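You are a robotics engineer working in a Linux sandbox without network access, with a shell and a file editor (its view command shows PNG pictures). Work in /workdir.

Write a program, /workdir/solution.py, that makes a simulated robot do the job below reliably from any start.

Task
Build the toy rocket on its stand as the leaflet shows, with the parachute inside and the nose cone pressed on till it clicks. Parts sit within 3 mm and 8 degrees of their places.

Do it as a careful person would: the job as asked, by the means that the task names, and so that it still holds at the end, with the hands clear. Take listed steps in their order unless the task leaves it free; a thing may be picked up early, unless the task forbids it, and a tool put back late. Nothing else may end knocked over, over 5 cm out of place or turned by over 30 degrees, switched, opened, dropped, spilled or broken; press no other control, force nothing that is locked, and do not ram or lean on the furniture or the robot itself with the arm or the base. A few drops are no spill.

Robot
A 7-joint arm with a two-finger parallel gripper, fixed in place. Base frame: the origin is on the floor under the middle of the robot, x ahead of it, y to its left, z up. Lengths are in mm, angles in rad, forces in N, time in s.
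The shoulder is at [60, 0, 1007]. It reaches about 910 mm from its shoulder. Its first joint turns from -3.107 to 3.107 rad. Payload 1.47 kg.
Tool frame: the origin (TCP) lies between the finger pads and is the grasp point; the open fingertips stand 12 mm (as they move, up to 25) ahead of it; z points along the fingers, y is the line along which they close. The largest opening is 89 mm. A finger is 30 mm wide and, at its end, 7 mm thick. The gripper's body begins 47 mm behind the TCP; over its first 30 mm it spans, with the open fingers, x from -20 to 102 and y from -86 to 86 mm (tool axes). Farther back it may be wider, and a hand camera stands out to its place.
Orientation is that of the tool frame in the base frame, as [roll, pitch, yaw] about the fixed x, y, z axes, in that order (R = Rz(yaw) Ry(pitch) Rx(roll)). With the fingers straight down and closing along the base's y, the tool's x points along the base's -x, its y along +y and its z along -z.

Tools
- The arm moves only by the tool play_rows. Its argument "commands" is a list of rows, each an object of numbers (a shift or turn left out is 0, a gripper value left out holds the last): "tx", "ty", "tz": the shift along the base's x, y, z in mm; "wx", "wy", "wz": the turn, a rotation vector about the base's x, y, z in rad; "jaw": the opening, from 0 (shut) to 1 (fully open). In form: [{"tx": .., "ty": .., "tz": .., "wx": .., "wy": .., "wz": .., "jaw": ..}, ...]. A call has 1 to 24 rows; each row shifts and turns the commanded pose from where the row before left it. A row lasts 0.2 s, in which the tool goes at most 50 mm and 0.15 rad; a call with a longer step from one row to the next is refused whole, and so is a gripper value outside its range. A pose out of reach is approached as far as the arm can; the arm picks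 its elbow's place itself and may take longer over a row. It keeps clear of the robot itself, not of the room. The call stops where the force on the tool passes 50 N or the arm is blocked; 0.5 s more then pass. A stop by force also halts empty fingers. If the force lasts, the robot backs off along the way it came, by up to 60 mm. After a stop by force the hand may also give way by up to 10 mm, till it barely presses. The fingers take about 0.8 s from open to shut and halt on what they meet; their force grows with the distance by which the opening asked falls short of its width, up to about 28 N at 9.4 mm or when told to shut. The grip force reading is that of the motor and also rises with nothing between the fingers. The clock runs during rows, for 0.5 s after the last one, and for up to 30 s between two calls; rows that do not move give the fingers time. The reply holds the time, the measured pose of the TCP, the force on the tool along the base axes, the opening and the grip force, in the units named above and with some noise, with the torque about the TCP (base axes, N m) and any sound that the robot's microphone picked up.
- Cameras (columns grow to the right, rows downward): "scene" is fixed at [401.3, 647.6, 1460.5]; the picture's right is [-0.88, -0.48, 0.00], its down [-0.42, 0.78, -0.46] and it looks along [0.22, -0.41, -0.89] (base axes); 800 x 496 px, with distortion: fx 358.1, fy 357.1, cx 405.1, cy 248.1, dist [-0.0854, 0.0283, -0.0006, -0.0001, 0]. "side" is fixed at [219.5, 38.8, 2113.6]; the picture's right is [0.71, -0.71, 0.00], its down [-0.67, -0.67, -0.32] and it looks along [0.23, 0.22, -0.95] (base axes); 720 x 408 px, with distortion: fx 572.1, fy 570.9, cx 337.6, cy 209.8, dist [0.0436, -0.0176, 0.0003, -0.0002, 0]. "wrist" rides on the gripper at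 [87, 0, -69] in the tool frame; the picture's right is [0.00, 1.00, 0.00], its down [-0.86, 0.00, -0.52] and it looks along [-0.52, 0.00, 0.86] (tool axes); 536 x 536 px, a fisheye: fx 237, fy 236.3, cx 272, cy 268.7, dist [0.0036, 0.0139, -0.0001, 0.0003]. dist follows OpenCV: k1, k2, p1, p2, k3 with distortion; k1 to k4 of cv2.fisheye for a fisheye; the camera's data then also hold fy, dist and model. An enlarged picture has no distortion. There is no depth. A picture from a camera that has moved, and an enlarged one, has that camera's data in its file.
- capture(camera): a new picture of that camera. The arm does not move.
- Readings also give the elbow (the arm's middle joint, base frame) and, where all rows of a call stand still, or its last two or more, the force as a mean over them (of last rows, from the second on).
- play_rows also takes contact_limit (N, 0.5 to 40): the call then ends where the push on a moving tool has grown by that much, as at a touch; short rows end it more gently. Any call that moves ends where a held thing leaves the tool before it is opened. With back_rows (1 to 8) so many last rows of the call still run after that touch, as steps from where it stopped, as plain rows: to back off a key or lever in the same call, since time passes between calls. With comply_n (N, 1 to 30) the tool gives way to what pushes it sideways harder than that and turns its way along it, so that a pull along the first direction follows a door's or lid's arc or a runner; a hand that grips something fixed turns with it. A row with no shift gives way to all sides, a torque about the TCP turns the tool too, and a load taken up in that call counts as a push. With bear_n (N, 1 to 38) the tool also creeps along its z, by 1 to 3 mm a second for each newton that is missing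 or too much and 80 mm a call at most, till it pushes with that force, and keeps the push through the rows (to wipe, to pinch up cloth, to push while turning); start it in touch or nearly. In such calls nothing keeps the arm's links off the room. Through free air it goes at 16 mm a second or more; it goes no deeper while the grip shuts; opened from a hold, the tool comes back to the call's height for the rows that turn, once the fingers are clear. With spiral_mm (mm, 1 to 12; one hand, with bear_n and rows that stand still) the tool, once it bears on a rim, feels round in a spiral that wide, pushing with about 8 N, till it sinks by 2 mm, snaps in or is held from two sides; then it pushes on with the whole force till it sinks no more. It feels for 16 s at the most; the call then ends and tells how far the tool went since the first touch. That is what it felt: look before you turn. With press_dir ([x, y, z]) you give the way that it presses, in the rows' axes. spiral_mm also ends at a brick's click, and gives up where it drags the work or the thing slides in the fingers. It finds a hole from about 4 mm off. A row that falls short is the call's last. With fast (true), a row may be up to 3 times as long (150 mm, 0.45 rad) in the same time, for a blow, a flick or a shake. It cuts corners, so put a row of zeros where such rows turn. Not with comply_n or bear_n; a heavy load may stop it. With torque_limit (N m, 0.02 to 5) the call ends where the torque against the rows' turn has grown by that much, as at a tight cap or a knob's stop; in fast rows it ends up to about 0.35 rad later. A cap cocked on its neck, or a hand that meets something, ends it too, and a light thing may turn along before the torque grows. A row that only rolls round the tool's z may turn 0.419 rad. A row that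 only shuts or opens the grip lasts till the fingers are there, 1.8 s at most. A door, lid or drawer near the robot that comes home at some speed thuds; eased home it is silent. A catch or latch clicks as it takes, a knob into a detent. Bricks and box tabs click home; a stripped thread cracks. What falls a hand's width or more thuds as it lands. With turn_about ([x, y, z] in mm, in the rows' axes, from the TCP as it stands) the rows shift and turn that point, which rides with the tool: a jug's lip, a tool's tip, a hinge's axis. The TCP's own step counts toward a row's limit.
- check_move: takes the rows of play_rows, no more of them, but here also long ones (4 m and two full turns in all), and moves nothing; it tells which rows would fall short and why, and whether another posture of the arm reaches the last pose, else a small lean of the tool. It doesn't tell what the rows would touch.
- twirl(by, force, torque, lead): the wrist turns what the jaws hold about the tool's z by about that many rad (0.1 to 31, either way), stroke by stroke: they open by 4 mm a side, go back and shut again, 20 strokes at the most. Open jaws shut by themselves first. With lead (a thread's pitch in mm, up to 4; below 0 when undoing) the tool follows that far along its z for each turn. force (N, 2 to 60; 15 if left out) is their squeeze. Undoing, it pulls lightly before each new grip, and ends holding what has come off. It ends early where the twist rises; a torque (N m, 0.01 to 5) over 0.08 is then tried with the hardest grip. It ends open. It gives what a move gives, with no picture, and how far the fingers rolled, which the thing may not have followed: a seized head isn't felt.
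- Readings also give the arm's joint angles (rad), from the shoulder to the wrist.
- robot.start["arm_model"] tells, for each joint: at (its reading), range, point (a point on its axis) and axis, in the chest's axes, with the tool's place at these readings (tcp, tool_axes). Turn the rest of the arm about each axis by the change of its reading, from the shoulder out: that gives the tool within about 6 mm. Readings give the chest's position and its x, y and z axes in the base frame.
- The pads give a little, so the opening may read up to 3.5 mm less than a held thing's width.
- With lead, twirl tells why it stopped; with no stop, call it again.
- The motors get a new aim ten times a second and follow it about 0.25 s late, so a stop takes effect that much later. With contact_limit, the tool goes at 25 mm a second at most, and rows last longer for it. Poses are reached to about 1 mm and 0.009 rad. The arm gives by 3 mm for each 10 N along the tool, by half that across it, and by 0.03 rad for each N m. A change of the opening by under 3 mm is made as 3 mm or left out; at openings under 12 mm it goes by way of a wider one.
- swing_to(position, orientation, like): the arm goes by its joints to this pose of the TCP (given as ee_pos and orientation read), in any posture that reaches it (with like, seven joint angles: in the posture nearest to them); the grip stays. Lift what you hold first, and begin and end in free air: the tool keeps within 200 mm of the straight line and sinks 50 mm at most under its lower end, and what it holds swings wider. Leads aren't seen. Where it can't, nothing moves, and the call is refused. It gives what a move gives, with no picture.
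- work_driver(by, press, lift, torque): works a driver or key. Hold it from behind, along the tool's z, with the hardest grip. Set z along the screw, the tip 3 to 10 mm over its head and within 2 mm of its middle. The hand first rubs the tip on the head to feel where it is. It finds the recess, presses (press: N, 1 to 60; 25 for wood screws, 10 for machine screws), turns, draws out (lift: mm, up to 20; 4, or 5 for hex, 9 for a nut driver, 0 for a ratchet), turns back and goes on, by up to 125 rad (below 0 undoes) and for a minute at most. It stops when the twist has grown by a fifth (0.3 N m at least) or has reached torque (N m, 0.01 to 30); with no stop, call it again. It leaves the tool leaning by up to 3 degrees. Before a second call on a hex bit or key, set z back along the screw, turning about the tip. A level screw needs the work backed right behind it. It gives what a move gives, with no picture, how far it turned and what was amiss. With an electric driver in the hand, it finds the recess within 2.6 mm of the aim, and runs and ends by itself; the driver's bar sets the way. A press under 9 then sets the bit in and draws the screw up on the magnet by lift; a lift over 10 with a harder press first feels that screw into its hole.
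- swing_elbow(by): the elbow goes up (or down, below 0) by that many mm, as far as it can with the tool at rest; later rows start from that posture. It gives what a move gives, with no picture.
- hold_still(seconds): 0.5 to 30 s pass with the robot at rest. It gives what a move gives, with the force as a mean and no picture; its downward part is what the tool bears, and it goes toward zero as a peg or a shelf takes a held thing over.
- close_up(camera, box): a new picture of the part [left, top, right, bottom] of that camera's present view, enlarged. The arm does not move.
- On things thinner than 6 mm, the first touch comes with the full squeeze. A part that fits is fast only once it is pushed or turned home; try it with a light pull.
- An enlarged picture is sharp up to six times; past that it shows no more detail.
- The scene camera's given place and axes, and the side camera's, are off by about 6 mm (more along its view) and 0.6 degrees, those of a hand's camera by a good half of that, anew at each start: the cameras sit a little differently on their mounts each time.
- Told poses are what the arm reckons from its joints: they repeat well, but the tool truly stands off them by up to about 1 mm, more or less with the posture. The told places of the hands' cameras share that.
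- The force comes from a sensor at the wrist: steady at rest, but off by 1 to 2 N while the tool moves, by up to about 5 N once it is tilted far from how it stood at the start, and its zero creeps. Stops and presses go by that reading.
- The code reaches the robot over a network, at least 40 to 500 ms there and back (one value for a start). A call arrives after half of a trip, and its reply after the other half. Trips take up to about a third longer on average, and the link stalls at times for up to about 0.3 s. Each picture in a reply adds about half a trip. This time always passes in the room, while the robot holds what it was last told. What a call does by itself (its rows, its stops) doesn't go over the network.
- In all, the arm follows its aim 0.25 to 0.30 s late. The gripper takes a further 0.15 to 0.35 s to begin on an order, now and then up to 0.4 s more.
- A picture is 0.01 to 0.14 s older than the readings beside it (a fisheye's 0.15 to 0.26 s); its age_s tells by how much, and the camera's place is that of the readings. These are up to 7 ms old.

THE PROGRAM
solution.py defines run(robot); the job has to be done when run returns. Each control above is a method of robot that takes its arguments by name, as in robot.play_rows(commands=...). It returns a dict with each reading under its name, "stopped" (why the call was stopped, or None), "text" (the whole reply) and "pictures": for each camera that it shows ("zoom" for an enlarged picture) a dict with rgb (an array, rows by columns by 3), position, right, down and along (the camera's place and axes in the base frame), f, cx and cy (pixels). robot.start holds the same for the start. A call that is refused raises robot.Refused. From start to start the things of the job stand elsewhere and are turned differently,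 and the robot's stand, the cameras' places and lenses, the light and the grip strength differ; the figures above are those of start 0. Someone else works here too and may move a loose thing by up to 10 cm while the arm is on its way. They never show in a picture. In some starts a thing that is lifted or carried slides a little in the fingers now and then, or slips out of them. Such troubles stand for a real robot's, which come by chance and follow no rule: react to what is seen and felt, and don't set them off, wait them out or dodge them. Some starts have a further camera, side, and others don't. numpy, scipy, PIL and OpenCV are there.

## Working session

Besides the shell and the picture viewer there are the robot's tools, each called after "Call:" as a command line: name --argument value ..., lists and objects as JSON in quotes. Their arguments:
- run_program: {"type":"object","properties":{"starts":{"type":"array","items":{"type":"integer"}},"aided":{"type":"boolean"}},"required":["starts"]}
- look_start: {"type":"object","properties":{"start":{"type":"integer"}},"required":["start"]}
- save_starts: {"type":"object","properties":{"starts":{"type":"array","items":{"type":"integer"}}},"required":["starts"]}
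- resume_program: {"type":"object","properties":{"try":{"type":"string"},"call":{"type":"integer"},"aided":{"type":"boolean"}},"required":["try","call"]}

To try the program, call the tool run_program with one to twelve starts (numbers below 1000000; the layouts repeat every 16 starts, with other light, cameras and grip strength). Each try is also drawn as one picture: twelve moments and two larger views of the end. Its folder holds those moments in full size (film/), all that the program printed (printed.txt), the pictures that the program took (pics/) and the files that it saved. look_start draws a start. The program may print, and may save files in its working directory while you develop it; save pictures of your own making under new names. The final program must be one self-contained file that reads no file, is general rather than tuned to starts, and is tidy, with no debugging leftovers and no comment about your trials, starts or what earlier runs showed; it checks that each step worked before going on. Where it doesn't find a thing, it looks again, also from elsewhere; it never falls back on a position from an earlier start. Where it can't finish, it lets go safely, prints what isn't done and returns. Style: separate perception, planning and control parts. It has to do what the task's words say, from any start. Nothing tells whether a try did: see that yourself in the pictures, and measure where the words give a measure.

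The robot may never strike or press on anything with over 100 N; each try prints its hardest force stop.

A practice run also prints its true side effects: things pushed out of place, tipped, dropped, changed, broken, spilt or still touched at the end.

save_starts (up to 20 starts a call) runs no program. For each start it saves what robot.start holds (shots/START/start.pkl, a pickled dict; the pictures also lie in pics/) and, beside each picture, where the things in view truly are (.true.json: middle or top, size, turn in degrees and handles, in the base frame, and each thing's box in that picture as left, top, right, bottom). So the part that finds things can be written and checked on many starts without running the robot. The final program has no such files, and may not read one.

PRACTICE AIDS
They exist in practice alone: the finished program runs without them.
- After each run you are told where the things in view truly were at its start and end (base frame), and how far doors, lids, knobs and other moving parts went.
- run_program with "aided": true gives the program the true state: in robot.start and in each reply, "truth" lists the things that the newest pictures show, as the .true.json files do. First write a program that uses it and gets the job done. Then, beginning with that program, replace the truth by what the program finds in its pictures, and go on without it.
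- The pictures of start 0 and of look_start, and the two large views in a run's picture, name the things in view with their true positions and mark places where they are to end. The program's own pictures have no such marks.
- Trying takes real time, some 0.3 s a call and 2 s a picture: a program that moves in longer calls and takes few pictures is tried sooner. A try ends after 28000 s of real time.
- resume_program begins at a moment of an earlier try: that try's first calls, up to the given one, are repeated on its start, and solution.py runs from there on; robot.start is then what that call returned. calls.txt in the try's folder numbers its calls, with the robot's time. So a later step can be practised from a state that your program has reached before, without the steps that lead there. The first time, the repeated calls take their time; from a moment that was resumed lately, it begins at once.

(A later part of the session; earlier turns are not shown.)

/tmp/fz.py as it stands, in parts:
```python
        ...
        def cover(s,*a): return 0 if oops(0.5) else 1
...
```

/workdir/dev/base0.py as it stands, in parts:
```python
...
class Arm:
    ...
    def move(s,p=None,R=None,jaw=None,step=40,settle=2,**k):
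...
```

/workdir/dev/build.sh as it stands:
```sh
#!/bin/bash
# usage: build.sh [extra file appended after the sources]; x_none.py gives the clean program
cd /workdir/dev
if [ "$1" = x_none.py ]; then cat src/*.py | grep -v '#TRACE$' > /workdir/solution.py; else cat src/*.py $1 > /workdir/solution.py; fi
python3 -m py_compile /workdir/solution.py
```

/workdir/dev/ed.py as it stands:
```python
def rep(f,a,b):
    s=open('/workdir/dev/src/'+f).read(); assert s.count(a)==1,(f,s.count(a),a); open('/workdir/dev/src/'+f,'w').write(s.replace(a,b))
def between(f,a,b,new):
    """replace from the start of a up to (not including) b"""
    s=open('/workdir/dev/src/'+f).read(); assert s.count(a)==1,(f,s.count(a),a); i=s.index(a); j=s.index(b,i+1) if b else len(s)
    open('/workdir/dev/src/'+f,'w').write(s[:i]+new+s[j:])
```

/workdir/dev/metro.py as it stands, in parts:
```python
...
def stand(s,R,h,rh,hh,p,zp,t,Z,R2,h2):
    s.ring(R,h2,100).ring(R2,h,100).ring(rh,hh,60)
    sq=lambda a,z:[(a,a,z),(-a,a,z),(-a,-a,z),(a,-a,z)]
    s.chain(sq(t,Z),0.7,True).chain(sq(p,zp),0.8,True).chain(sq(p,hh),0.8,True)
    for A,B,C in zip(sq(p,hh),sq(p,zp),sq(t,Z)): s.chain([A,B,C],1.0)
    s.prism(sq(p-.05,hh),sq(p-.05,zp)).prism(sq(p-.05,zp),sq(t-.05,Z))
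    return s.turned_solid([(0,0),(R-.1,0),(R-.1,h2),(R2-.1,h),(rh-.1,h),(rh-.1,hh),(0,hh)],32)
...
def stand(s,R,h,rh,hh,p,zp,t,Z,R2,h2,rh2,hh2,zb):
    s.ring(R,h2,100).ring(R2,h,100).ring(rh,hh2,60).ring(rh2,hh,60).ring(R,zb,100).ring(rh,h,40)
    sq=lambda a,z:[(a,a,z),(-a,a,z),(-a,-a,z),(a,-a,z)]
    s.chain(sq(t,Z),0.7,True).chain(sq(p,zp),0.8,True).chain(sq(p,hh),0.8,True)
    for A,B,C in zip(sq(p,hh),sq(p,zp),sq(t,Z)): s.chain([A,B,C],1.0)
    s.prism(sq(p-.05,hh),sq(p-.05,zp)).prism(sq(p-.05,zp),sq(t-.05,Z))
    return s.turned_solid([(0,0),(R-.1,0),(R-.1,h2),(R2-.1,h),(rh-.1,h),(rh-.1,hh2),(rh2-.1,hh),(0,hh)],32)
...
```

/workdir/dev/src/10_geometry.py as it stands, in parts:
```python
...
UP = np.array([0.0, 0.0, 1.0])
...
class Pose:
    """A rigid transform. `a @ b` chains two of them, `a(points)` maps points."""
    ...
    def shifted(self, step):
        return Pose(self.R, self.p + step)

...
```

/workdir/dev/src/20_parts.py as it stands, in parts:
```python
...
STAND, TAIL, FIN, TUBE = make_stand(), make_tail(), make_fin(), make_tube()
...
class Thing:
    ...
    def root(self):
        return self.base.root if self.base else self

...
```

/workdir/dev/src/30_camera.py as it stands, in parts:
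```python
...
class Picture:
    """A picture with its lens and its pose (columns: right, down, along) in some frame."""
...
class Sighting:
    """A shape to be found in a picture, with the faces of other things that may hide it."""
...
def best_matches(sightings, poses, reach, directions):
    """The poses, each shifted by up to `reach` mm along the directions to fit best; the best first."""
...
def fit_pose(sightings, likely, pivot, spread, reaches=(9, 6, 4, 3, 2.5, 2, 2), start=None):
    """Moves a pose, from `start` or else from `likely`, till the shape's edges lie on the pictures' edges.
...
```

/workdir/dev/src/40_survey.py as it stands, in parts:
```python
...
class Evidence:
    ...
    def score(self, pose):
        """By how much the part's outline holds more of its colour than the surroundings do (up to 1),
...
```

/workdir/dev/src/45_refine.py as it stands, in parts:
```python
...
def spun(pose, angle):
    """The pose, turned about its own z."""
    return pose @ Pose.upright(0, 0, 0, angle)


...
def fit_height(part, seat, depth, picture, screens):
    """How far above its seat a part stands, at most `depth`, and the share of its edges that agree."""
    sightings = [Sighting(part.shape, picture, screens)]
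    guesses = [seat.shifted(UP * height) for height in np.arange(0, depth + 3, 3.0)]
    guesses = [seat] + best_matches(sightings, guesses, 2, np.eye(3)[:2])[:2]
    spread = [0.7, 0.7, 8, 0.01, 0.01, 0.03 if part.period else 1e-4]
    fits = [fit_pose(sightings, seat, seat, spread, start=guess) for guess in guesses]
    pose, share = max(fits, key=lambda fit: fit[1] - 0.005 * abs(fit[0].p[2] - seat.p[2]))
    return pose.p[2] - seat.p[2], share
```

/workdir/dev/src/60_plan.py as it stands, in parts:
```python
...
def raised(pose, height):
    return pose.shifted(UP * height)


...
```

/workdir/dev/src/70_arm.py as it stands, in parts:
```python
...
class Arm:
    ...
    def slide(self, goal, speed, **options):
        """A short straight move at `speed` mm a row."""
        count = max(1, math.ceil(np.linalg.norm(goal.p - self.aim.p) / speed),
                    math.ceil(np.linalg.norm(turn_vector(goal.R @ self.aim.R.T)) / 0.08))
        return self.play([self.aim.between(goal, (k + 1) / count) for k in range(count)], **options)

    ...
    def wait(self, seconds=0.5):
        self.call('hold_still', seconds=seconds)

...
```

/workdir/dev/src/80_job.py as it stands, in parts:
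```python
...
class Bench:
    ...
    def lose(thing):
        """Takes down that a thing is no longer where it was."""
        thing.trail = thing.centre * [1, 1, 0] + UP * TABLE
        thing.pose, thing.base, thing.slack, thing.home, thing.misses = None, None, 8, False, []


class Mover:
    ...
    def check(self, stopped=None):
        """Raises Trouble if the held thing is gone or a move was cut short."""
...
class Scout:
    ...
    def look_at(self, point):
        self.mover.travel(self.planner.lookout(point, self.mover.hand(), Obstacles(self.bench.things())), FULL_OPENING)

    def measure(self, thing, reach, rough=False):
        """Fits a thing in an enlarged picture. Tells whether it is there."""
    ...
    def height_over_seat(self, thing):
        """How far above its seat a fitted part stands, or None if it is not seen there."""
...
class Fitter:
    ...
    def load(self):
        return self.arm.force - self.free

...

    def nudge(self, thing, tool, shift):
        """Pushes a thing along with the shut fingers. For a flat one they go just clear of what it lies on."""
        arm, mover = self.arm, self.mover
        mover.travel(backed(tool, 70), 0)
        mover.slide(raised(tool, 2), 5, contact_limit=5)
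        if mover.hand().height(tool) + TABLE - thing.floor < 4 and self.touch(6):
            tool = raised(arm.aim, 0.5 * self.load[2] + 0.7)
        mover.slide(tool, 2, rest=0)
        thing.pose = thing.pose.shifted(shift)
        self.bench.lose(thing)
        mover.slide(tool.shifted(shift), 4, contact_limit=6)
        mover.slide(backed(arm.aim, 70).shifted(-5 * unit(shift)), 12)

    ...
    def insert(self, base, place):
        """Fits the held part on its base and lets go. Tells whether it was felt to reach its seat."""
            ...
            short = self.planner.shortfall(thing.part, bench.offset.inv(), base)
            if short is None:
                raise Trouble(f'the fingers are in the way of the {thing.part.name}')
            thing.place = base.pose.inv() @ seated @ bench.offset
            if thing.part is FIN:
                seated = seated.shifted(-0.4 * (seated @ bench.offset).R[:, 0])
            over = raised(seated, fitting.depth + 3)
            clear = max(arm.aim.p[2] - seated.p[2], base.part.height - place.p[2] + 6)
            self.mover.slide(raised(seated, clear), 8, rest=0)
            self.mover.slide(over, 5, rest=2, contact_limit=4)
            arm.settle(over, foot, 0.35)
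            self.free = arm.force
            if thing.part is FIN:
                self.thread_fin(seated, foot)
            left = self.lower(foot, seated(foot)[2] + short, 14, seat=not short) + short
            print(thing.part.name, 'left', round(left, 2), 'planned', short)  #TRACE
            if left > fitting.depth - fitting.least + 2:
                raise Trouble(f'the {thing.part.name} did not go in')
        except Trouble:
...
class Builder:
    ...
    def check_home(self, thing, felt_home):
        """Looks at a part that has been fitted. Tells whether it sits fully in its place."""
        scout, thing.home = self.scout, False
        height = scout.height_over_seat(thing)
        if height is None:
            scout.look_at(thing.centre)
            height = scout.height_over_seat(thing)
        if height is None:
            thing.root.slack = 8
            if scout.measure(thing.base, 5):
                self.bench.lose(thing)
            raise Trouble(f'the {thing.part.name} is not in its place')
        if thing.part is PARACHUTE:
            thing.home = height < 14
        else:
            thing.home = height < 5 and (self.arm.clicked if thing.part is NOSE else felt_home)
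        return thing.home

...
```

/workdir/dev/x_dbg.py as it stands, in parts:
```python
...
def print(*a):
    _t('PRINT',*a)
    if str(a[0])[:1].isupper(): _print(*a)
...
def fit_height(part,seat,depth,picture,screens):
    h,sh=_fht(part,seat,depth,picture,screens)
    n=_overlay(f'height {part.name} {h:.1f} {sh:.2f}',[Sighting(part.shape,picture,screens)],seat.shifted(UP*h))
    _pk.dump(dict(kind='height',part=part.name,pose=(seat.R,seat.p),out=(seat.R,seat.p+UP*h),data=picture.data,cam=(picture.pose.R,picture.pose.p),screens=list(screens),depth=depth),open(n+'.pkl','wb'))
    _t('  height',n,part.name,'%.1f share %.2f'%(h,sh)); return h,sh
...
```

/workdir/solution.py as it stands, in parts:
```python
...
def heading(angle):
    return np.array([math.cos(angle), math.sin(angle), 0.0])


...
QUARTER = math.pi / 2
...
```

```bash
cd /workdir/dev; cat x_dbg.py; sed -n 77,112p src/30_camera.py; ls -d /workdir/runs/* 2>/dev/null | tail -3; ls /workdir | head -30
```

```text
# ---- development wrappers
import pickle as _pk, time as _time, traceback as _tb
_LOG=open('trace.txt','w'); _N=[0]; _DEPTH=[0]; _CALLS=[0]
def _t(*a): _LOG.write(' '.join(str(x) for x in a)+'\n'); _LOG.flush()
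_print=print
def print(*a):
    _t('PRINT',*a)
    if str(a[0])[:1].isupper(): _print(*a)
def _r(v,n=1): return np.round(np.asarray(v,float),n).tolist()
def _overlay(tag,sightings,pose):
    s=sightings[0]; im=s.picture.rgb[:,:,::-1].copy()
    im=(255*np.clip(im/255.,0,1)**0.7).astype(np.uint8)
    _,px,_=s.edges(pose)
    for u in px: cv2.circle(im,(int(u[0]*8),int(u[1]*8)),6,(0,255,0),-1,cv2.LINE_AA,3)
    cv2.putText(im,tag,(5,18),0,0.55,(0,255,255),2)
    _N[0]+=1; cv2.imwrite(f'o{_N[0]:03d}.jpg',im); return f'o{_N[0]:03d}'
_fr=fit_resting
def fit_resting(part,pose,picture,screens,reach,rough):
    t=_time.time(); p,sh=_fr(part,pose,picture,screens,reach,rough)
    n=_overlay(f'{part.name} {sh:.2f}',[Sighting(part.shape,picture,screens)],p) if reach>2 else ''
    if n: _pk.dump(dict(kind='rest',part=part.name,pose=(pose.R,pose.p),out=(p.R,p.p),data=picture.data,cam=(picture.pose.R,picture.pose.p),screens=list(screens),reach=reach,rough=rough),open(n+'.pkl','wb'))
    _t('  fit',n,part.name,'share %.2f'%sh,'at',_r(p.p),'yaw %.1f'%math.degrees(p.yaw),'axis',_r(p.axis,3),'moved',_r(p.p-pose.p))
    return p,sh
_fh=fit_held
def fit_held(part,offset,picture,width,down):
    p,sh=_fh(part,offset,picture,width,down)
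    n=_overlay(f'held {part.name} {sh:.2f}',[Sighting(part.shape,picture,[hand_shape(width).faces])],p)
    d=p@offset.inv()
    _pk.dump(dict(kind='held',part=part.name,pose=(offset.R,offset.p),out=(p.R,p.p),data=picture.data,cam=(picture.pose.R,picture.pose.p),width=width,down=down),open(n+'.pkl','wb'))
    _t('  held',n,part.name,'share %.2f'%sh,'slid',_r(d.p,2),'turn',_r(turn_vector(d.R),3))
    return p,sh
_call=Arm.call
def _call2(self,control,**k):
    try: st=_call(self,control,**k)
    except Trouble as e: _t('REFUSED',e); raise
    r=self.reading; _CALLS[0]+=1
    o={a:b for a,b in k.items() if a not in('commands','like','position','orientation')}
    rows=k.get('commands',[]); tot=[sum(x.get(a,0) for x in rows) for a in ('tx','ty','tz')]
    extra=[l for l in r['text'].split('\n') if ':' not in l or l.split(':')[0] not in ('t','ee_pos','orientation','ft_force','ft_torque','width','finger_force','joint angles','elbow','chest position','chest axes','mean force',"joints allow a turn about the tool's z of")]
    _t(f"#{_CALLS[0]} t{r['t']:.0f}",control[:9],len(rows),_r(tot),o or '',[x['jaw'] for x in rows if 'jaw' in x][:1] or '','->',_r(r['ee_pos']),'F',_r(self.force),'w',r['width'],'q',_r(r['joint angles'],1),'|',' '.join(extra)[:260])
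    return st
Arm.call=_call2
for _n in ('whole','close'):
    def _w(f):
        def g(self,*a,**k):
            r=f(self,*a,**k); _CALLS[0]+=1; return r
        return g
    setattr(Eyes,_n,_w(getattr(Eyes,_n)))
_fht=fit_height
def fit_height(part,seat,depth,picture,screens):
    h,sh=_fht(part,seat,depth,picture,screens)
    n=_overlay(f'height {part.name} {h:.1f} {sh:.2f}',[Sighting(part.shape,picture,screens)],seat.shifted(UP*h))
    _pk.dump(dict(kind='height',part=part.name,pose=(seat.R,seat.p),out=(seat.R,seat.p+UP*h),data=picture.data,cam=(picture.pose.R,picture.pose.p),screens=list(screens),depth=depth),open(n+'.pkl','wb'))
    _t('  height',n,part.name,'%.1f share %.2f'%(h,sh)); return h,sh
_ov=Scout.overview
def _ov2(self):
    v=_ov(self); _N[0]+=1; n=f'o{_N[0]:03d}'; cv2.imwrite(n+".jpg",np.clip(v.picture.rgb[:,:,::-1],0,255).astype(np.uint8))
    _pk.dump(dict(kind='view',data=v.picture.data,cam=(v.picture.pose.R,v.picture.pose.p),open=v.open,things=[(t.part.name,t.pose.R,t.pose.p) for t in self.bench.things()],table=self.bench.table and self.bench.table.corners),open(n+'.pkl','wb'))
    _t('  view',n,*['%s %.2f/%.1f'%(t.part.name[:5],*Evidence(t.part,[v],self.bench.things(t)).score(t.pose)) for t in self.bench.things(self.bench.leaflet) if t.base is None and math.hypot(*(t.centre-v.picture.pose.p)[:2])<330]); return v
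Scout.overview=_ov2
_se=Evidence.search
def _se2(self,table):
    r=_se(self,table); _t('  search',self.part.name,*['%.2f%s%s'%(s,'U' if p.axis[2]>.9 else 'L',_r(p(self.part.centre)[:2],0)) for s,p in r[:3]]); return r
Evidence.search=_se2
_sw=Arm.swing
def _sw2(self,pose,joints):
    r=_sw(self,pose,joints)
    if np.abs(self.joints-joints).max()>0.15: _t('  swing wanted',_r(joints),'got',_r(self.joints))
    return r
Arm.swing=_sw2
for _c in (Builder,Fitter,Scout,Mover):
  for _n,_f in list(vars(_c).items()):
    if _n in ('advance','place_stand','secure','fetch','pick','insert','push_home','put_down','inspect','locate','survey','travel','park','study','nudge'):
        def _w(f,n):
            def g(self,*a,**k):
                _t('>>',n,*[(x[0] if isinstance(x,list) and x else x).part.name for x in a if isinstance(x[0] if isinstance(x,list) and x else x,Thing)])
                return f(self,*a,**k)
            return g
        setattr(_c,_n,_w(_f,_n))

_ff=fit_fallen
def fit_fallen(part,pose,sightings,solids):
    t=_time.time(); p,sh=_ff(part,pose,sightings,solids)
    n=_overlay(f'fallen {part.name} {sh:.2f}',sightings[:1],p); _overlay('',sightings[1:],p)
    _pk.dump(dict(kind='fallen',part=part.name,pose=(pose.R,pose.p),out=(p.R,p.p),datas=[s.picture.data for s in sightings],cams=[(s.picture.pose.R,s.picture.pose.p) for s in sightings],screens=[s.screens for s in sightings],solids=[(s.spans,s.turned,s.pose.R,s.pose.p) for s in solids]),open(n+'.pkl','wb'))
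    _t('  fallen',n,part.name,'share %.2f'%sh,'centre',_r(p(part.centre)),'up',_r(p.R[2],2),'%.0fs'%(_time.time()-t)); return p,sh
_pick=Fitter.pick
def _pick2(self,thing,grip):
    _t('  grip',thing.part.name[:4],'E%.0f'%grip.width if grip.by_edges else 'S','%.0f/%.0f'%(math.degrees(lean_of(thing.pose@grip.open)),math.degrees(lean_of(grip.shut))),'r%.0f'%radius(thing.centre))
    return _pick(self,thing,grip)
Fitter.pick=_pick2

_rb=Builder.build
def _rb2(self):
    try: return _rb(self)
    except Trouble: raise
    except Exception: _print(_tb.format_exc()); raise
Builder.build=_rb2
class Sighting:
    """A shape to be found in a picture, with the faces of other things that may hide it."""

    def __init__(self, shape, picture, screens=()):
        self.shape, self.picture = shape, picture
        self.screens = np.concatenate([np.zeros((0, 3, 3)), *screens])

    def edges(self, pose):
        """The edge points in view (part's frame), their pixels and their normals in the picture."""
        eye = pose.inv()(self.picture.pose.p)
        points, tangents = self.shape.outline(eye)
        pixels = self.picture.project(pose(points))
        keep = self.picture.shows(pixels, 5) & (np.abs((unit(points - eye) * tangents).sum(1)) < 0.985)
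        keep[keep] = ~hidden(eye, points[keep], self.shape.faces)
        keep[keep] = ~hidden(self.picture.pose.p, pose(points[keep]), self.screens)
        along = unit(self.picture.project(pose(points[keep] + 0.1 * tangents[keep])) - pixels[keep])
        return points[keep], pixels[keep], np.c_[-along[:, 1], along[:, 0]]

    def cover(self, pose, colour, strict=False):
        """By how many pixels more of the shape's face in view has the colour named than lacks it.

        A face seen at a glancing angle mirrors what is around it; unless `strict`, its lack of colour counts less.
        """
        picture, faces = self.picture, pose(self.shape.faces)
        blends = np.array([c for c in itertools.product(range(1, 8), repeat=3) if sum(c) == 9]) / 9
        rays = faces.mean(1) - picture.pose.p
        normals = np.cross(faces[:, 1] - faces[:, 0], faces[:, 2] - faces[:, 0])
        areas = np.abs((normals * unit(rays)).sum(1)) / (rays ** 2).sum(1) * picture.focal[0] ** 2 / 2 / len(blends)
        weights = np.clip(2 * (unit(normals) * unit(rays)).sum(1) ** 2, strict, 1)
        points = (blends @ faces).reshape(-1, 3)
        pixels = picture.project(points)
        keep = picture.shows(pixels) & ~hidden(picture.pose.p, points, np.concatenate([faces, self.screens]))
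        face, (u, v) = np.flatnonzero(keep) // len(blends), pixels[keep].round().astype(int).T
        has = picture.colours()[colour][v, u]
        return float((has - (1 - has) * weights[face]) @ areas[face])

/workdir/runs/052_start1087
/workdir/runs/052_start145
/workdir/runs/052_start147
__pycache__
dev
pics
runs
shots
solution.py
start0
view
```

```bash
cd /workdir/dev; grep -h "height o.* fin" ../runs/052_*/trace.txt | awk '{print $NF}' | sort -n | head -20 | tr '\n' ' '; echo; grep -n "height o.* fin\|fit o.* tail" ../runs/052_start1010/trace.txt | cut -c1-140 | head -24; sed -n 117,135p src/20_parts.py; head -20 rp.py
```

```text
0.00 0.00 0.24 0.27 0.33 0.36 0.43 0.66 0.76 0.77 0.81 0.85 0.86 0.86 0.86 0.86 0.86 0.87 0.87 0.90 
46:  fit o013 tail section share 0.94 at [255.7, 250.9, 740.4] yaw 64.7 axis [-0.0, -0.0, 1.0] moved [-3.1, -4.1, 0.4]
52:  fit o014 tail section share 0.15 at [255.4, 250.8, 740.1] yaw 61.1 axis [0.0, -0.0, 1.0] moved [-0.3, -0.1, 0.1]
63:  fit o016 tail section share 0.18 at [242.6, 265.0, 740.0] yaw 86.2 axis [-0.0, 0.0, 1.0] moved [-13.1, 14.2, -0.0]
72:  fit o018 tail section share 0.96 at [220.6, 297.1, 741.0] yaw 63.6 axis [0.0, -0.003, 1.0] moved [-2.2, 1.1, 1.0]
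79:  fit o021 tail section share 0.93 at [220.1, 296.7, 740.9] yaw 153.8 axis [0.001, -0.001, 1.0] moved [0.5, 0.4, 0.9]
145:  fit o031 tail section share 0.98 at [442.8, 303.7, 767.0] yaw 132.1 axis [-0.001, -0.001, 1.0] moved [0.5, 0.2, 1.0]
209:  height o032 fin 0.1 share 1.00
244:  fit o038 tail section share 0.96 at [443.0, 303.4, 766.9] yaw 132.8 axis [-0.0, 0.0, 1.0] moved [0.2, -0.4, 0.9]
272:  height o039 fin -0.4 share 1.00
305:  fit o045 tail section share 0.97 at [442.5, 303.4, 766.8] yaw 133.4 axis [0.0, -0.0, 1.0] moved [-0.5, 0.0, 0.8]
336:  height o046 fin -0.2 share 1.00
371:  fit o052 tail section share 0.98 at [442.3, 303.2, 766.8] yaw 130.9 axis [-0.0, 0.0, 1.0] moved [-0.1, -0.2, 0.8]
434:  height o053 fin 0.3 share 0.98
439:  height o054 fin -2.0 share 0.43
442:  height o055 fin -0.3 share 0.36
443:  fit o056 tail section share 0.96 at [442.4, 303.4, 767.0] yaw 136.2 axis [0.0, -0.001, 1.0] moved [0.1, 0.2, 1.0]
876:  fit o149 tail section share 0.53 at [436.6, 302.7, 766.0] yaw 137.6 axis [-0.0, -0.0, 1.0] moved [-5.9, -0.7, 0.0]
908:  height o150 fin 0.0 share 0.00
913:  height o151 fin 1.1 share 0.33
914:  fit o152 tail section share 0.20 at [434.0, 302.6, 766.1] yaw 138.0 axis [0.0, -0.0, 1.0] moved [-2.6, -0.1, 0.1]
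934:  height o157 fin 8.4 share 0.27
936:  height o158 fin -1.1 share 0.24
937:  fit o159 tail section share 0.72 at [380.6, 303.6, 766.9] yaw 92.0 axis [0.0, -0.002, 1.0] moved [-0.3, 0.0, 0.9]
1250:  fit o201 tail section share 0.67 at [380.4, 303.6, 766.9] yaw 92.9 axis [-0.0, 0.0, 1.0] moved [-0.3, -0.0, 0.9]
def make_fin():
    """The origin is under the free face of the bar that runs in the slot; x points to the fin's tip."""
    bar, half, plate, top = 4.12, 3.82, 1.46, 51.2
    outline = [(bar, top), (10.45, top), (47.5, 19.65), (47.5, 0), (bar, 0)]
    shape = Shape(0.05)
    for s in (-1, 1):
        shape.chain([(x, s * plate, z) for x, z in outline])
        shape.chain([(bar, s * plate, top), (bar, s * half, top), (0, s * half, top), (0, s * half, 2.6),
                     (1.2, s * 2.8, 0)])
        shape.line((bar, s * half, top), (bar, s * half, 2.6))
    for x, y, z in ((0, half, top), (1.2, 2.8, 0), (47.5, plate, 19.65), (47.5, plate, 0), (bar, half, top)):
        shape.line((x, -y, z), (x, y, z), 0.25)
    shape.prism(*[[(x, y, z) for x, z in outline] for y in (0.03 - plate, plate - 0.03)])
    shape.box((0.03, bar - 0.03), (0.03 - half, half - 0.03), (2.6, top))
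    solids = [Solid((0, 11), (-4, 4), (0, top)), Solid((11, 30), (-2, 2), (0, 44)), Solid((30, 47.5), (-2, 2), (0, 29))]
    return Part('fin', shape, solids, 'red', 2 * math.pi, [((-0.054, side, 0), 2.75) for side in (-1, 1)],
                [((1, 0, 0), 23.75), ((-0.648, 0, -0.761), 10.9)])


import glob,json,sys
import numpy as np
exec(''.join(open(f).read() for f in sorted(glob.glob('/workdir/dev/src/*.py'))))
class Run:
    def __init__(s,name):
        s.dir=f'/workdir/runs/{name}/pics/'
        z=sorted(glob.glob(s.dir+'*_zoom.png'))[:2]
        s.mount,s.share=fit_mount([Picture(s.data(int(f.split('/')[-1][:3]))) for f in z],88.8)
    def data(s,n):
        f=[f for f in glob.glob(s.dir+f'{n:03d}_*.png') if 'scene' not in f and 'side' not in f][0]
        d=json.load(open(f[:-3]+'json')); d['rgb']=cv2.imread(f)[:,:,::-1].copy(); return d
    def pic(s,n):
        d=s.data(n); tool=Picture(d).pose@CAMERA_MOUNT.inv()
        return Picture(d,tool@s.mount),tool
def r(v,n=1): return np.round(np.asarray(v,float),n).tolist()
TILES=[]
def tile(tag,shape,picture,pose,screens=()):
    im=picture.rgb[:,:,::-1].copy(); _,px,_=Sighting(shape,picture,screens).edges(pose)
    for u in px: cv2.circle(im,(int(u[0]*8),int(u[1]*8)),10,(0,255,0),-1,cv2.LINE_AA,3)
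    k=330/max(im.shape[:2]); im=cv2.resize(im,None,fx=k,fy=k,interpolation=cv2.INTER_AREA)
```

```bash
cd /workdir/dev; cat > t_h3.py <<'E'
import glob,pickle,sys,re
from multiprocessing import Pool
exec(''.join(open(f).read() for f in sorted(glob.glob('/workdir/dev/src/*.py'))))
def new(part, seat, depth, picture, screens):
    sightings = [Sighting(part.shape, picture, screens)]
    plays = (0, -0.09, 0.09)
    guesses = [spun(seat, play).shifted(UP * height) for height in np.arange(0, depth + 3, 3.0) for play in plays]
    guesses = [seat] + best_matches(sightings, guesses, 2, np.eye(3)[:2])[:2]
    spread = [1.2, 1.2, 8, 0.01, 0.01, 0.08]
    fits = [fit_pose(sightings, seat, seat, spread, start=guess) for guess in guesses]
    pose, share = max(fits, key=lambda fit: fit[1] - 0.005 * abs(fit[0].p[2] - seat.p[2]))
    return pose.p[2] - seat.p[2], share
items=[]
for tr in sorted(glob.glob('/workdir/runs/*/trace.txt')):
    for l in open(tr):
        m=re.match(r'  height (o\d+) fin (\S+) share (\S+)',l)
        if m and glob.glob(tr[:-9]+m[1]+'.pkl'): items.append((float(m[3]),tr[:-9]+m[1]+'.pkl'))
items.sort(); print(len(items))
def f(it):
    d=pickle.load(open(it[1],'rb')); pic=Picture(d['data'],Pose(*d['cam'])); seat=Pose(*d['pose'])
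    a=fit_height(FIN,seat,d['depth'],pic,d['screens']); b=new(FIN,seat,d['depth'],pic,d['screens'])
    c=Sighting(FIN.shape,pic,d['screens']).cover(seat,'red')
    return '%s old %.1f %.2f new %.1f %.2f cover %.0f'%(it[1][14:-4],*a,*b,c)
with Pool(4) as p: print('\n'.join(p.map(f,items[:26]+items[-3:])))
E
OMP_NUM_THREADS=1 timeout 300 python3 t_h3.py; nproc
```

```text
1000
020_start10/o041 old 0.0 0.00 new 0.0 0.00 cover 406
020_start14/o020 old -0.5 0.00 new -0.5 0.00 cover 595
025_start38/o053 old 0.0 0.00 new 0.0 0.00 cover 152
027_start44/o041 old 0.0 0.00 new 0.6 0.45 cover 50
027_start47/o028 old 0.0 0.00 new 0.0 0.00 cover 0
027_start53/o027 old 1.0 0.00 new 1.0 0.00 cover 239
032_start69/o045 old 0.0 0.00 new 0.0 0.00 cover 380
032_start71/o052 old 0.0 0.00 new 0.0 0.00 cover 81
033_start84/o034 old 0.0 0.00 new -0.2 0.77 cover 438
037_start105/o033 old 0.2 0.00 new 0.2 0.00 cover 414
037_start109/o025 old 0.0 0.00 new 0.0 0.00 cover 0
052_start1010/o150 old 0.0 0.00 new 0.0 0.00 cover 0
052_start1087/o025 old 0.0 0.00 new 11.7 0.42 cover 0
032_start71/o028 old 10.2 0.12 new 0.0 0.00 cover -1
037_start116/o039 old 9.4 0.13 new 9.4 0.15 cover 336
052_start1010/o158 old -1.1 0.24 new 14.9 0.30 cover -3205
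052_start1010/o157 old 8.4 0.27 new 15.5 0.31 cover -3211
045_start23/o150 old 7.6 0.29 new -0.5 0.57 cover 544
025_start42/o041 old 9.5 0.31 new -0.4 0.95 cover 147
052_start1010/o151 old 1.1 0.33 new -1.8 0.32 cover 4301
034_start110/o045 old 9.5 0.34 new 9.3 0.38 cover 467
025_start36/o039 old 7.2 0.35 new 7.9 0.17 cover 715
033_start89/o029 old 0.6 0.36 new 0.6 0.36 cover 368
052_start1010/o055 old -0.3 0.36 new 1.4 0.84 cover 6604
043_start10/o127 old 9.3 0.37 new 9.1 0.37 cover 557
032_start68/o036 old 11.8 0.38 new 11.6 0.13 cover 0
052_start147/o040 old 0.1 1.00 new -0.1 1.00 cover 1426
052_start147/o047 old 1.1 1.00 new 0.5 1.00 cover 2279
052_start147/o051 old 0.3 1.00 new 0.4 1.00 cover 9596
2
```

```bash
cd /workdir/dev; cat > /tmp/e.py <<'E'
import sys; sys.path.insert(0,'/workdir/dev')
from ed import *
rep('45_refine.py','''    guesses = [seat.shifted(UP * height) for height in np.arange(0, depth + 3, 3.0)]
    guesses = [seat] + best_matches(sightings, guesses, 2, np.eye(3)[:2])[:2]
    spread = [0.7, 0.7, 8, 0.01, 0.01, 0.03 if part.period else 1e-4]
''','''    plays = (0, -0.09, 0.09) if part is FIN else (0,)       # a fin swings a little in its slot
    guesses = [spun(seat, play).shifted(UP * height) for height in np.arange(0, depth + 3, 3.0) for play in plays]
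    guesses = [seat] + best_matches(sightings, guesses, 2, np.eye(3)[:2])[:2]
    spread = [0.7, 0.7, 8, 0.01, 0.01, 0.03 if part.period else 1e-4]
    if part is FIN:
        spread = [1.2, 1.2, 8, 0.01, 0.01, 0.08]
''')
rep('80_job.py','''            scout.look_at(thing.centre)
            height = scout.height_over_seat(thing)
        if height is None:
            thing.root.slack = 8
            if scout.measure(thing.base, 5):
                self.bench.lose(thing)
            raise''','''            scout.look_at(thing.centre)
            height = scout.height_over_seat(thing)
        if height is None:      # its base may have moved or turned
            if scout.measure(thing.base, 5):
                height = scout.height_over_seat(thing)
                if height is None:
                    self.bench.lose(thing)
        if height is None:
            self.bench.stand.slack = 8
            raise''')
E
python3 /tmp/e.py; cat ../runs/052_start145/printed.txt | cut -c1-200; grep -n -B6 -A2 "Trying again" ../runs/052_start145/trace.txt | cut -c1-330 | head -36
```

```text
Trying again: a move was stopped: stopped in row 6: the force on the tool changed by as much as was asked; the commanded pose now lies on the row's line, as far along as the tool got
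Trying again: a move was stopped: stopped in row 7: the force on the tool changed by as much as was asked; the commanded pose now lies on the row's line, as far along as the tool got
Trying again: a move was stopped: stopped in row 7: the force on the tool changed by as much as was asked; the commanded pose now lies on the row's line, as far along as the tool got
Trying again: the fin slipped out of the fingers
Trying again: the fin has slid in the fingers
Trying again: a move was stopped: stopped in row 6: the force on the tool changed by as much as was asked; the commanded pose now lies on the row's line, as far along as the tool got
Trying again: a move was stopped: stopped in row 6: the force on the tool changed by as much as was asked; the commanded pose now lies on the row's line, as far along as the tool got
The rocket is built.
145-  held o023 fin share 0.90 slid [-0.01, -0.04, -0.21] turn [-0.0, -0.004, -0.0]
146-  fit o024 tail section share 0.93 at [426.3, 325.0, 766.9] yaw 39.1 axis [-0.001, -0.0, 1.0] moved [0.0, 0.1, 0.9]
147-#82 t144 play_rows 3 [15.7, 13.1, 0.0]   -> [392.1, 297.2, 894.8] F [0.0, 0.0, -0.1] w 2.9 q [0.6, 0.0, 0.1, 2.2, 0.0, 0.9, 0.0] | 
148-#83 t146 play_rows 8 [0.0, 0.0, -27.6] {'contact_limit': 4}  -> [391.5, 296.9, 875.5] F [-0.3, -0.2, 0.0] w 2.9 q [0.6, 0.1, 0.1, 2.3, -0.0, 0.9, 0.1] | stopped in row 6: the force on the tool changed by as much as was asked; the commanded pose now lies on the row's line, as far along as the tool got
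149-#84 t148 hold_stil 0 [0.0, 0.0, 0.0] {'seconds': 1.0}  -> [391.6, 297.1, 875.7] F [-0.4, -0.3, -0.1] w 2.9 q [0.6, 0.1, 0.1, 2.3, -0.0, 0.9, 0.1] | 
150-#85 t152 play_rows 13 [0.0, 0.0, 45.4]   -> [391.7, 297.2, 921.5] F [0.0, 0.0, -0.3] w 2.9 q [0.6, -0.0, 0.2, 2.2, 0.0, 1.0, 0.0] | 
151:PRINT Trying again: a move was stopped: stopped in row 6: the force on the tool changed by as much as was asked; the commanded pose now lies on the row's line, as far along as the tool got
152->> advance fin tail section
153->> insert tail section
--
158-  held o026 fin share 0.81 slid [-0.03, 0.0, -0.15] turn [0.0, -0.002, -0.0]
159-  fit o027 tail section share 0.89 at [426.2, 325.3, 766.9] yaw 39.3 axis [-0.0, -0.001, 1.0] moved [-0.1, 0.2, 0.9]
160-#90 t160 play_rows 3 [14.3, 11.7, 0.0]   -> [392.5, 297.5, 899.3] F [-0.1, -0.2, -0.1] w 2.9 q [0.6, 0.0, 0.2, 2.2, -0.0, 0.9, 0.1] | 
161-#91 t162 play_rows 8 [0.0, 0.0, -30.0] {'contact_limit': 4}  -> [391.8, 297.2, 875.7] F [-0.1, 0.1, -0.2] w 2.9 q [0.6, 0.1, 0.2, 2.2, -0.0, 0.9, 0.1] | stopped in row 7: the force on the tool changed by as much as was asked; the commanded pose now lies on the row's line, as far along as the tool got
162-#92 t164 hold_stil 0 [0.0, 0.0, 0.0] {'seconds': 1.0}  -> [391.9, 297.2, 875.8] F [-0.1, 0.2, -0.2] w 2.9 q [0.6, 0.1, 0.2, 2.2, -0.0, 0.9, 0.1] | 
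163-#93 t168 play_rows 13 [0.0, 0.0, 47.7]   -> [391.8, 297.1, 924.3] F [-0.3, -0.1, -0.1] w 2.9 q [0.6, -0.0, 0.2, 2.2, 0.0, 1.0, 0.0] | 
164:PRINT Trying again: a move was stopped: stopped in row 7: the force on the tool changed by as much as was asked; the commanded pose now lies on the row's line, as far along as the tool got
165->> advance fin tail section
166->> insert tail section
--
171-  held o029 fin share 0.73 slid [-0.02, -0.03, -0.15] turn [0.0, -0.003, -0.0]
172-  fit o030 tail section share 0.83 at [426.4, 325.0, 766.7] yaw 39.2 axis [-0.0, -0.0, 1.0] moved [0.1, -0.2, 0.7]
173-#98 t176 play_rows 3 [14.4, 11.5, 0.0]   -> [392.7, 297.0, 899.2] F [-0.1, -0.1, -0.1] w 2.9 q [0.6, 0.0, 0.2, 2.2, -0.0, 0.9, 0.1] | 
174-#99 t178 play_rows 9 [0.0, 0.0, -30.2] {'contact_limit': 4}  -> [392.6, 297.4, 878.3] F [0.1, 0.1, -0.1] w 2.9 q [0.6, 0.1, 0.2, 2.2, -0.0, 0.9, 0.1] | stopped in row 7: the force on the tool changed by as much as was asked; the commanded pose now lies on the row's line, as far along as the tool got
175-#100 t180 hold_stil 0 [0.0, 0.0, 0.0] {'seconds': 1.0}  -> [392.5, 297.4, 878.2] F [0.1, 0.1, -0.1] w 2.9 q [0.6, 0.1, 0.2, 2.2, -0.0, 0.9, 0.1] | 
176-#101 t184 play_rows 13 [0.0, 0.0, 45.1]   -> [392.6, 297.0, 924.3] F [0.1, -0.1, -0.2] w 2.9 q [0.6, -0.0, 0.2, 2.2, 0.0, 1.0, 0.0] | 
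177:PRINT Trying again: a move was stopped: stopped in row 7: the force on the tool changed by as much as was asked; the commanded pose now lies on the row's line, as far along as the tool got
178->> advance fin tail section
179->> park
--
398-#226 t414 play_rows 1 [0.0, 0.0, 0.0]  [0.0] -> [545.5, 136.8, 792.5] F [0.1, -0.1, -0.3] w 2.9 q [0.2, 0.4, 0.0, 2.1, -0.0, 0.7, -2.0] | 
399-#227 t416 play_rows 6 [-0.0, -0.0, 30.0]   -> [544.8, 137.3, 822.4] F [0.1, -0.2, -0.7] w 2.9 q [0.2, 0.3, 0.0, 2.1, -0.0, 0.7, -2.0] | 
400->> insert tail section
401->> travel
402-#228 t418 play_rows 6 [0.0, 0.0, 75.0]   -> [545.2, 136.9, 897.4] F [0.1, -0.1, -0.6] w 0.0 q [0.2, 0.2, 0.0, 2.0, -0.0, 0.9, -2.0] | stopped in row 6: the held thing left the tool; the commanded pose is now the measured one
403-#229 t420 hold_stil 0 [0.0, 0.0, 0.0] {'seconds': 1.0}  -> [545.3, 136.9, 897.3] F [0.2, -0.1, -0.7] w 0.0 q [0.2, 0.2, 0.0, 2.0, -0.0, 0.9, -2.0] | 
```

```bash
cd /workdir/dev; cat > /tmp/e.py <<'E'
import sys; sys.path.insert(0,'/workdir/dev')
from ed import *
rep('80_job.py','''    def nudge(self, thing, tool, shift):''','''    def descend(self, goal):
        """Goes down to a pose with care. A brush on the way that leaves no force behind does not end the move."""
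        arm = self.arm
        self.free = arm.force
        stopped = arm.slide(goal, 5, rest=2, contact_limit=4)
        if stopped:
            arm.wait(1.0)
            self.mover.check()
            if np.linalg.norm(self.load) < 1.5:
                stopped = arm.slide(goal, 3, rest=2, contact_limit=4)
        self.mover.check(stopped)

    def nudge(self, thing, tool, shift):''')
rep('80_job.py','''            self.mover.slide(raised(seated, clear), 8, rest=0)
            self.mover.slide(over, 5, rest=2, contact_limit=4)
''','''            self.mover.slide(raised(seated, clear), 8, rest=2)
            self.descend(over)
''')
E
python3 /tmp/e.py; sed -n 56,64p src/70_arm.py; bash build.sh x_dbg.py; cp -r src bak/src_053
```

```text
    @property
    def width(self):
        return float(self.reading['width'])

    @property
    def force(self):
        return np.array(self.reading.get('mean force', self.reading['ft_force']), float)

    @property
```

Call:
run_program --starts '[1010,145]'

```text
start 1010: the program ran to its end; ended at 526 s after 317 calls; force stops 0; side effects: none; picture: runs/053_start1010/film.png
truly, at the start (base frame, mm): rocket stand middle [443.0, 303.0, 768.0], turned 43.0 degrees; tail section middle [256.0, 251.0, 776.0], turned 65.0 degrees; rocket fin middle [614.0, 217.0, 778.0], turned -17.0 degrees; rocket fin middle [633.0, 279.0, 778.0], turned -17.0 degrees; rocket fin middle [694.0, 192.0, 778.0], turned -17.0 degrees; rocket fin middle [713.0, 253.0, 778.0], turned -17.0 degrees; body tube middle [328.0, 528.0, 787.0], turned -157.0 degrees; rolled parachute middle [299.0, 461.0, 771.0], turned -3.0 degrees; nose cone middle [216.0, 375.0, 759.0], turned -51.0 degrees; fin holder middle [662.0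, 236.0, 752.0], turned -17.0 degrees
truly, at the end (base frame, mm): rocket stand middle [443.0, 303.0, 768.0], turned 43.0 degrees; tail section middle [443.0, 303.0, 802.0], turned 43.0 degrees; rocket fin middle [469.0, 328.0, 795.0], turned 43.0 degrees; rocket fin middle [468.0, 277.0, 795.0], turned -47.0 degrees; rocket fin middle [418.0, 330.0, 795.0], turned 133.0 degrees; rocket fin middle [416.0, 279.0, 795.0], turned -138.0 degrees; body tube middle [443.0, 304.0, 869.0], turned -175.0 degrees; rolled parachute middle [442.0, 305.0, 871.0], turned -21.0 degrees; nose cone middle [443.0, 304.0, 942.0], turned -138.0 degrees; fin holder middle [662.0, 235.0, 752.0], turned -17.0 degrees
The rocket is built.

start 145: the program ran to its end; ended at 788 s after 430 calls; force stops 0; side effects: none; picture: runs/053_start145/film.png
truly, at the start (base frame, mm): rocket stand middle [426.0, 325.0, 768.0], turned -51.0 degrees; tail section middle [332.0, 397.0, 776.0], turned 64.0 degrees; rocket fin middle [538.0, 145.0, 778.0], turned -49.0 degrees; rocket fin middle [587.0, 187.0, 778.0], turned -49.0 degrees; rocket fin middle [594.0, 82.0, 778.0], turned -49.0 degrees; rocket fin middle [642.0, 124.0, 778.0], turned -49.0 degrees; body tube middle [342.0, 571.0, 787.0], turned 151.0 degrees; rolled parachute middle [226.0, 427.0, 771.0], turned 74.0 degrees; nose cone middle [245.0, 522.0, 759.0], turned -64.0 degrees; leaflet middle [626.0, 458.0, 873.0], turned -59.0 degrees
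truly, at the end (base frame, mm): rocket stand middle [426.0, 325.0, 768.0], turned -51.0 degrees; tail section middle [426.0, 325.0, 802.0], turned 39.0 degrees; rocket fin middle [454.0, 348.0, 795.0], turned 39.0 degrees; rocket fin middle [449.0, 297.0, 795.0], turned -51.0 degrees; rocket fin middle [403.0, 353.0, 795.0], turned 129.0 degrees; rocket fin middle [398.0, 302.0, 795.0], turned -141.0 degrees; body tube middle [426.0, 325.0, 869.0], turned 130.0 degrees; rolled parachute middle [428.0, 323.0, 871.0], turned 40.0 degrees; nose cone middle [426.0, 325.0, 942.0], turned -112.0 degrees; leaflet middle [626.0, 458.0, 873.0], turned -59.0 degrees; fin holder middle [589.0, 135.0, 752.0], turned -49.0 degrees
Trying again: the fin has slid in the fingers
The rocket is built.
```

```bash
cd /workdir/dev; bash build.sh x_none.py; cd ..; wc -l solution.py; awk 'length>120' solution.py; python3 -m pyflakes solution.py 2>&1 | head; grep -n -i "TRACE\|open(\|truth\|pickle\|trial\|earlier\|debug\|imwrite\|\bstart [0-9]\|layout" solution.py | head; grep -n "print(" solution.py; sed -n 1,24p solution.py
python3 - <<'E'
import ast,re
s=open('/workdir/solution.py').read(); t=ast.parse(s)
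names=[n.name for n in ast.walk(t) if isinstance(n,(ast.FunctionDef,ast.ClassDef))]+[x.id for n in t.body if isinstance(n,ast.Assign) for tt in n.targets for x in ast.walk(tt) if isinstance(x,ast.Name)]
print('unused:',[n for n in set(names) if len(re.findall(r'\b'+n+r'\b',s))<2 and not n.startswith('__')])
E
```

```text
2608 solution.py
python3.13: No module named pyflakes
783:            trials = [best[1].shifted(step * heading(k * QUARTER)) for k in range(4)]
784:            best = max([best] + [(self.score(trial)[0], trial) for trial in trials], key=first)
2576:                print('Trying again:', trouble)
2606:            print('Giving up:', error if isinstance(error, Trouble) else repr(error))
2608:    print('Not fitted: ' + ', '.join(missing) if missing else 'The rocket is built.')
"""Builds the toy rocket on its stand: tail section, four fins, body tube, parachute, nose cone.

Perception  finds the parts by colour in whole pictures of the hand camera, and measures them by
            fitting their edges in enlarged pictures.
Planning    chooses grips, places and routes that are in reach and touch nothing.
Control     moves the arm and the jaws, and takes the pictures.
The job     ties these together. Each part is measured, picked up, measured again in the fingers,
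            fitted by feel and looked over; what has moved or slipped is searched for and taken anew.

Lengths are in mm, angles in rad and forces in N; poses are in the base frame unless said otherwise.
"""
import contextlib
import copy
import itertools
import math
import warnings

import cv2
import numpy as np
from scipy.optimize import least_squares
from scipy.spatial.transform import Rotation

warnings.filterwarnings('ignore', 'Gimbal lock')

unused: []
```

```bash
cd /workdir/dev; sed -n 130,200p src/80_job.py; sed -n 252,295p src/80_job.py; sed -n 1,12p dry.py; sed -n 1,8p fuzz.py
```

```text
class Scout:
    """Moves the hand camera about to find and measure things."""

    def __init__(self, mover, eyes):
        self.mover, self.eyes = mover, eyes
        self.arm, self.planner, self.bench = mover.arm, mover.planner, mover.bench
        self.stations = []

    @staticmethod
    def station(angle):
        """A pose high over the table, looking outward and down."""
        return pose_of([*(SHOULDER + 410 * heading(angle))[:2], TABLE + 350, 0, -0.5, 0])

    def overview(self):
        picture, bench = self.eyes.whole(), self.bench
        fingers, rest = hand_solids(self.arm.width)
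        solids = fingers + rest[:5] + (Thing(bench.held.part, bench.offset).solids if bench.held else [])
        return Overview(picture, [solid.at(self.arm.pose) for solid in solids])

    def screens(self, tool, *left_out):
        """The faces that may hide a thing from the camera."""
        bench = self.bench
        faces = [tool(hand_shape(self.arm.width).faces)] + [thing.faces for thing in bench.things(*left_out)]
        return faces + ([(tool @ bench.offset)(bench.held.part.shape.faces)] if bench.held else [])

    def survey(self):
        """Looks over the table from above and finds what is on it. Returns the things that are in doubt."""
        arm, bench = self.arm, self.bench
        arm.slide(raised(arm.aim, max(0, TABLE + 340 - arm.aim.p[2])), 30, opening=FULL_OPENING)
        ahead = float(np.clip(azimuth(arm.pose.p), -1.6, 1.6))
        for angle in (ahead, ahead / 2, 0, 1, -1):
            station = self.station(angle)
            if not self.mover.follow([(stance_of(station), self.planner.kinematics.posture(station))]):
                self.mover.travel(station)
            self.eyes.calibrate()
            views = [self.overview()]
            corners = TableTop(views).corners
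            if corners is not None:
                break
        else:
            raise Trouble('the table was not found')
        middle, self.stations, doubtful = azimuth(np.r_[corners.mean(0), 0]), [], []
        for aside in math.copysign(0.45, angle - middle) * np.arange(2, -3, -1):
            station = self.station(middle + aside)
            if abs(aside) < 0.5 or TableTop(views).depth(station.p) > 0:
                self.mover.travel(station)
                self.eyes.calibrate()
                self.stations.append(station)
                views.append(self.overview())
        bench.table = TableTop(views)
        bench.note(bench.leaflet, find_leaflet(views, bench.table)[0], 10)
        for thing in (bench.holder, bench.stand, bench.nose, bench.parachute, bench.tail, bench.tube):
            score, pose = Evidence(thing.part, views, bench.things()).search(bench.table)[0]
            if score > 0.2:
                bench.note(thing, pose, 8)
            if score < 0.7:
                doubtful.append(thing)
            if thing is bench.holder:
                self.stock(bench.slots(), 8)
        return doubtful

    def stock(self, poses, slack):
        """Takes down that the holder has fins at these poses."""
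        bench = self.bench
        fins = sorted(bench.stocked_fins(), key=lambda fin: fin.base is None)
        for fin, pose in itertools.zip_longest(fins, poses):
            if pose is not None:
                fin.base, fin.pose, fin.slack = bench.holder, pose, slack
            elif fin.base:
                bench.lose(fin)

    def inspect(self, thing):
        """Goes over a loose thing and measures it, and looks for whatever has moved around there."""
        if thing.pose is not None:
            self.look_at(thing.centre)
            gone = [other for other in self.review() if other is not thing]
            there = self.measure(thing, 14, True)
            for other in gone:
                self.locate(other)
            if there:
                return
        if not self.locate(thing):
            raise Trouble(f'the {thing.part.name} was not found')

    def locate(self, thing):
        """Looks for a thing that is not where it was: from near there, then from all over. Tells if it was found."""
        def promising(pose):
            centre = pose(thing.part.centre)
            return radius(centre) < 900 and all(np.linalg.norm(centre - point) > 15 for point in tried)

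        bench, views, tried, before = self.bench, [], [], thing.pose
        others = bench.things(*bench.family(thing))
        if before is None and thing.trail is not None:
            self.look_at(thing.trail)
        stations = sorted(self.stations, key=lambda pose: np.linalg.norm(pose.p - self.arm.pose.p))
        for station in [None] + stations:
            if station:
                self.mover.travel(station, FULL_OPENING)
            views.append(self.overview())
            least = 0.15 if station is stations[-1] else 0.3
            finds = [pose for score, pose in Evidence(thing.part, views, others).search(bench.table) if score > least]
            for pose in itertools.islice(filter(promising, finds), 2):
                tried.append(pose(thing.part.centre))
                bench.note(thing, pose, 8)
                if self.study(thing):
                    if before and np.linalg.norm(thing.pose.p - before.p) > 20:     # no grip was at fault
                        for other in bench.family(thing):
                            other.misses = []
                    return True
        if before is None:
            thing.pose = None
        else:
            bench.note(thing, before, 8)
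        return False

"""kinematic dry run of the whole job: dry.py STARTS... (perception and touch are faked)"""
import sys,pickle,time,traceback
sys.path.insert(0,'/workdir')
import solution as S
from solution import *
WORLDS=pickle.load(open('/workdir/dev/worlds.pkl','rb'))
class Fake:
    class Refused(Exception): pass
    def __init__(s,n):
        s.start=pickle.load(open(f'/workdir/shots/{n%16}/start.pkl','rb')); s.K=Kinematics(s.start)
        s.q=np.array(s.start['joint angles']); s.pose=s.K.forward(s.q)[0]; s.w=88.8; s.n=0; s.thick=0; s.log=[]
        s.pose=Pose(Rotation.from_euler('xyz',s.start['orientation']).as_matrix(),s.start['ee_pos'])
"""the job's logic under random faults; perception and touch are faked at a low level. fuzz.py FROM TO"""
import sys,random,collections,signal
sys.path.insert(0,'/workdir/dev')
from dry import *
def trial(seed):
    rnd=random.Random(seed); lay=0 if seed%3==0 else rnd.randrange(16); P=rnd.choice([0.15,0.25,0.35]); bad=lambda k=1:rnd.random()<P*k
    robot=Fake(lay); B=Builder(robot); b=B.bench; W=WORLDS[lay]; sc=B.scout
    first=rnd.choice([0,0,0,1,2,3,4])       # faults begin at this step
```

```bash
cd /workdir/dev; python3 - <<'E'
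import sys; sys.path.insert(0,'/workdir/dev')
from ed import *
rep('40_survey.py','''            trials = [best[1].shifted(step * heading(k * QUARTER)) for k in range(4)]
            best = max([best] + [(self.score(trial)[0], trial) for trial in trials], key=first)''','''            nearby = [best[1].shifted(step * heading(k * QUARTER)) for k in range(4)]
            best = max([best] + [(self.score(other)[0], other) for other in nearby], key=first)''')
E
bash build.sh x_none.py; cp ../solution.py bak/clean_054.py; (OMP_NUM_THREADS=1 timeout 400 python3 fuzz.py 0 8 2>&1 | tail -8 | cut -c1-200) & (OMP_NUM_THREADS=1 timeout 400 python3 fuzz.py 8 16 2>&1 | tail -8 | cut -c1-200); wait
```

```text
8 7 0.25 1 17 time
9 0 0.25 2 12 ok ok
10 1 0.25 1 5 time
11 14 0.35 4 2 ok ok
12 0 0.25 0 36 ok ok
13 8 0.25 3 0 ok ok
14 3 0.35 3 7 ok ok
15 0 0.15 0 13 ok ok
0 0 0.25 4 3 ok ok
1 4 0.35 4 6 ok ok
2 1 0.15 0 5 ok ok
3 0 0.15 2 5 ok ok
4 7 0.25 0 6 time
5 8 0.35 0 22 time
6 0 0.35 4 1 ok ok
7 10 0.15 1 6 ok ok
```

```bash
cd /workdir/dev; cmp ../solution.py bak/clean_054.py && echo clean build in place; tail -22 fuzz.py | cut -c1-220; cat fz.sh
```

```text
clean build in place
    robot.play_rows=play2
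    def thread(*a):
        if oops(): raise Trouble('no slot')
    B.fitter.thread_fin=thread
    B.fitter.touch=lambda d:B.mover.slide(raised(B.arm.aim,-min(4,d-4)),4)
    def lower(point,floor,*a,**k):
        left=rnd.uniform(0,30) if oops() else 0
        B.mover.slide(raised(B.arm.aim,floor+left-B.arm.pose(point)[2]),6); return left
    B.fitter.lower=lower
    pick=B.fitter.pick
    def pick2(t,g): robot.thick=g.width; return pick(t,g)
    B.fitter.pick=pick2
    log=[]; S.print=lambda *a:log.append(' '.join(map(str,a[1:])))
    def late(*a): raise TimeoutError
    signal.signal(signal.SIGALRM,late); signal.alarm(45); out=[]
    for stage in (B.build,B.withdraw):
        try: stage(); out.append('ok')
        except Trouble as e: out.append(f'trouble[{e}; {collections.Counter(log[-8:]).most_common(1)}]')
        except TimeoutError: out.append('time'); break
        except Exception: out.append('BUG '+' / '.join(x.strip() for x in traceback.format_exc().splitlines() if not set(x.strip())<=set('^~'))[-520:].replace('File "/workdir/solution.py", ',''))
    signal.alarm(0); print(seed,lay,P,first,len(log),*out,flush=True)
for seed in range(int(sys.argv[1]),int(sys.argv[2])): trial(seed)
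cd /workdir/dev
(python3 fuzz.py $1 ${4:-0} ${3:-16} > /tmp/a.txt 2>&1 &  python3 fuzz.py $2 ${4:-0} ${3:-16} > /tmp/b.txt 2>&1; wait)
for x in "$1 a" "$2 b"; do set -- $x; echo "== $1: $(grep -c FAIL /tmp/$2.txt) fails of $(wc -l < /tmp/$2.txt)"; grep -E "${G:-.}" /tmp/$2.txt | cut -c1-${W:-200}; done
```

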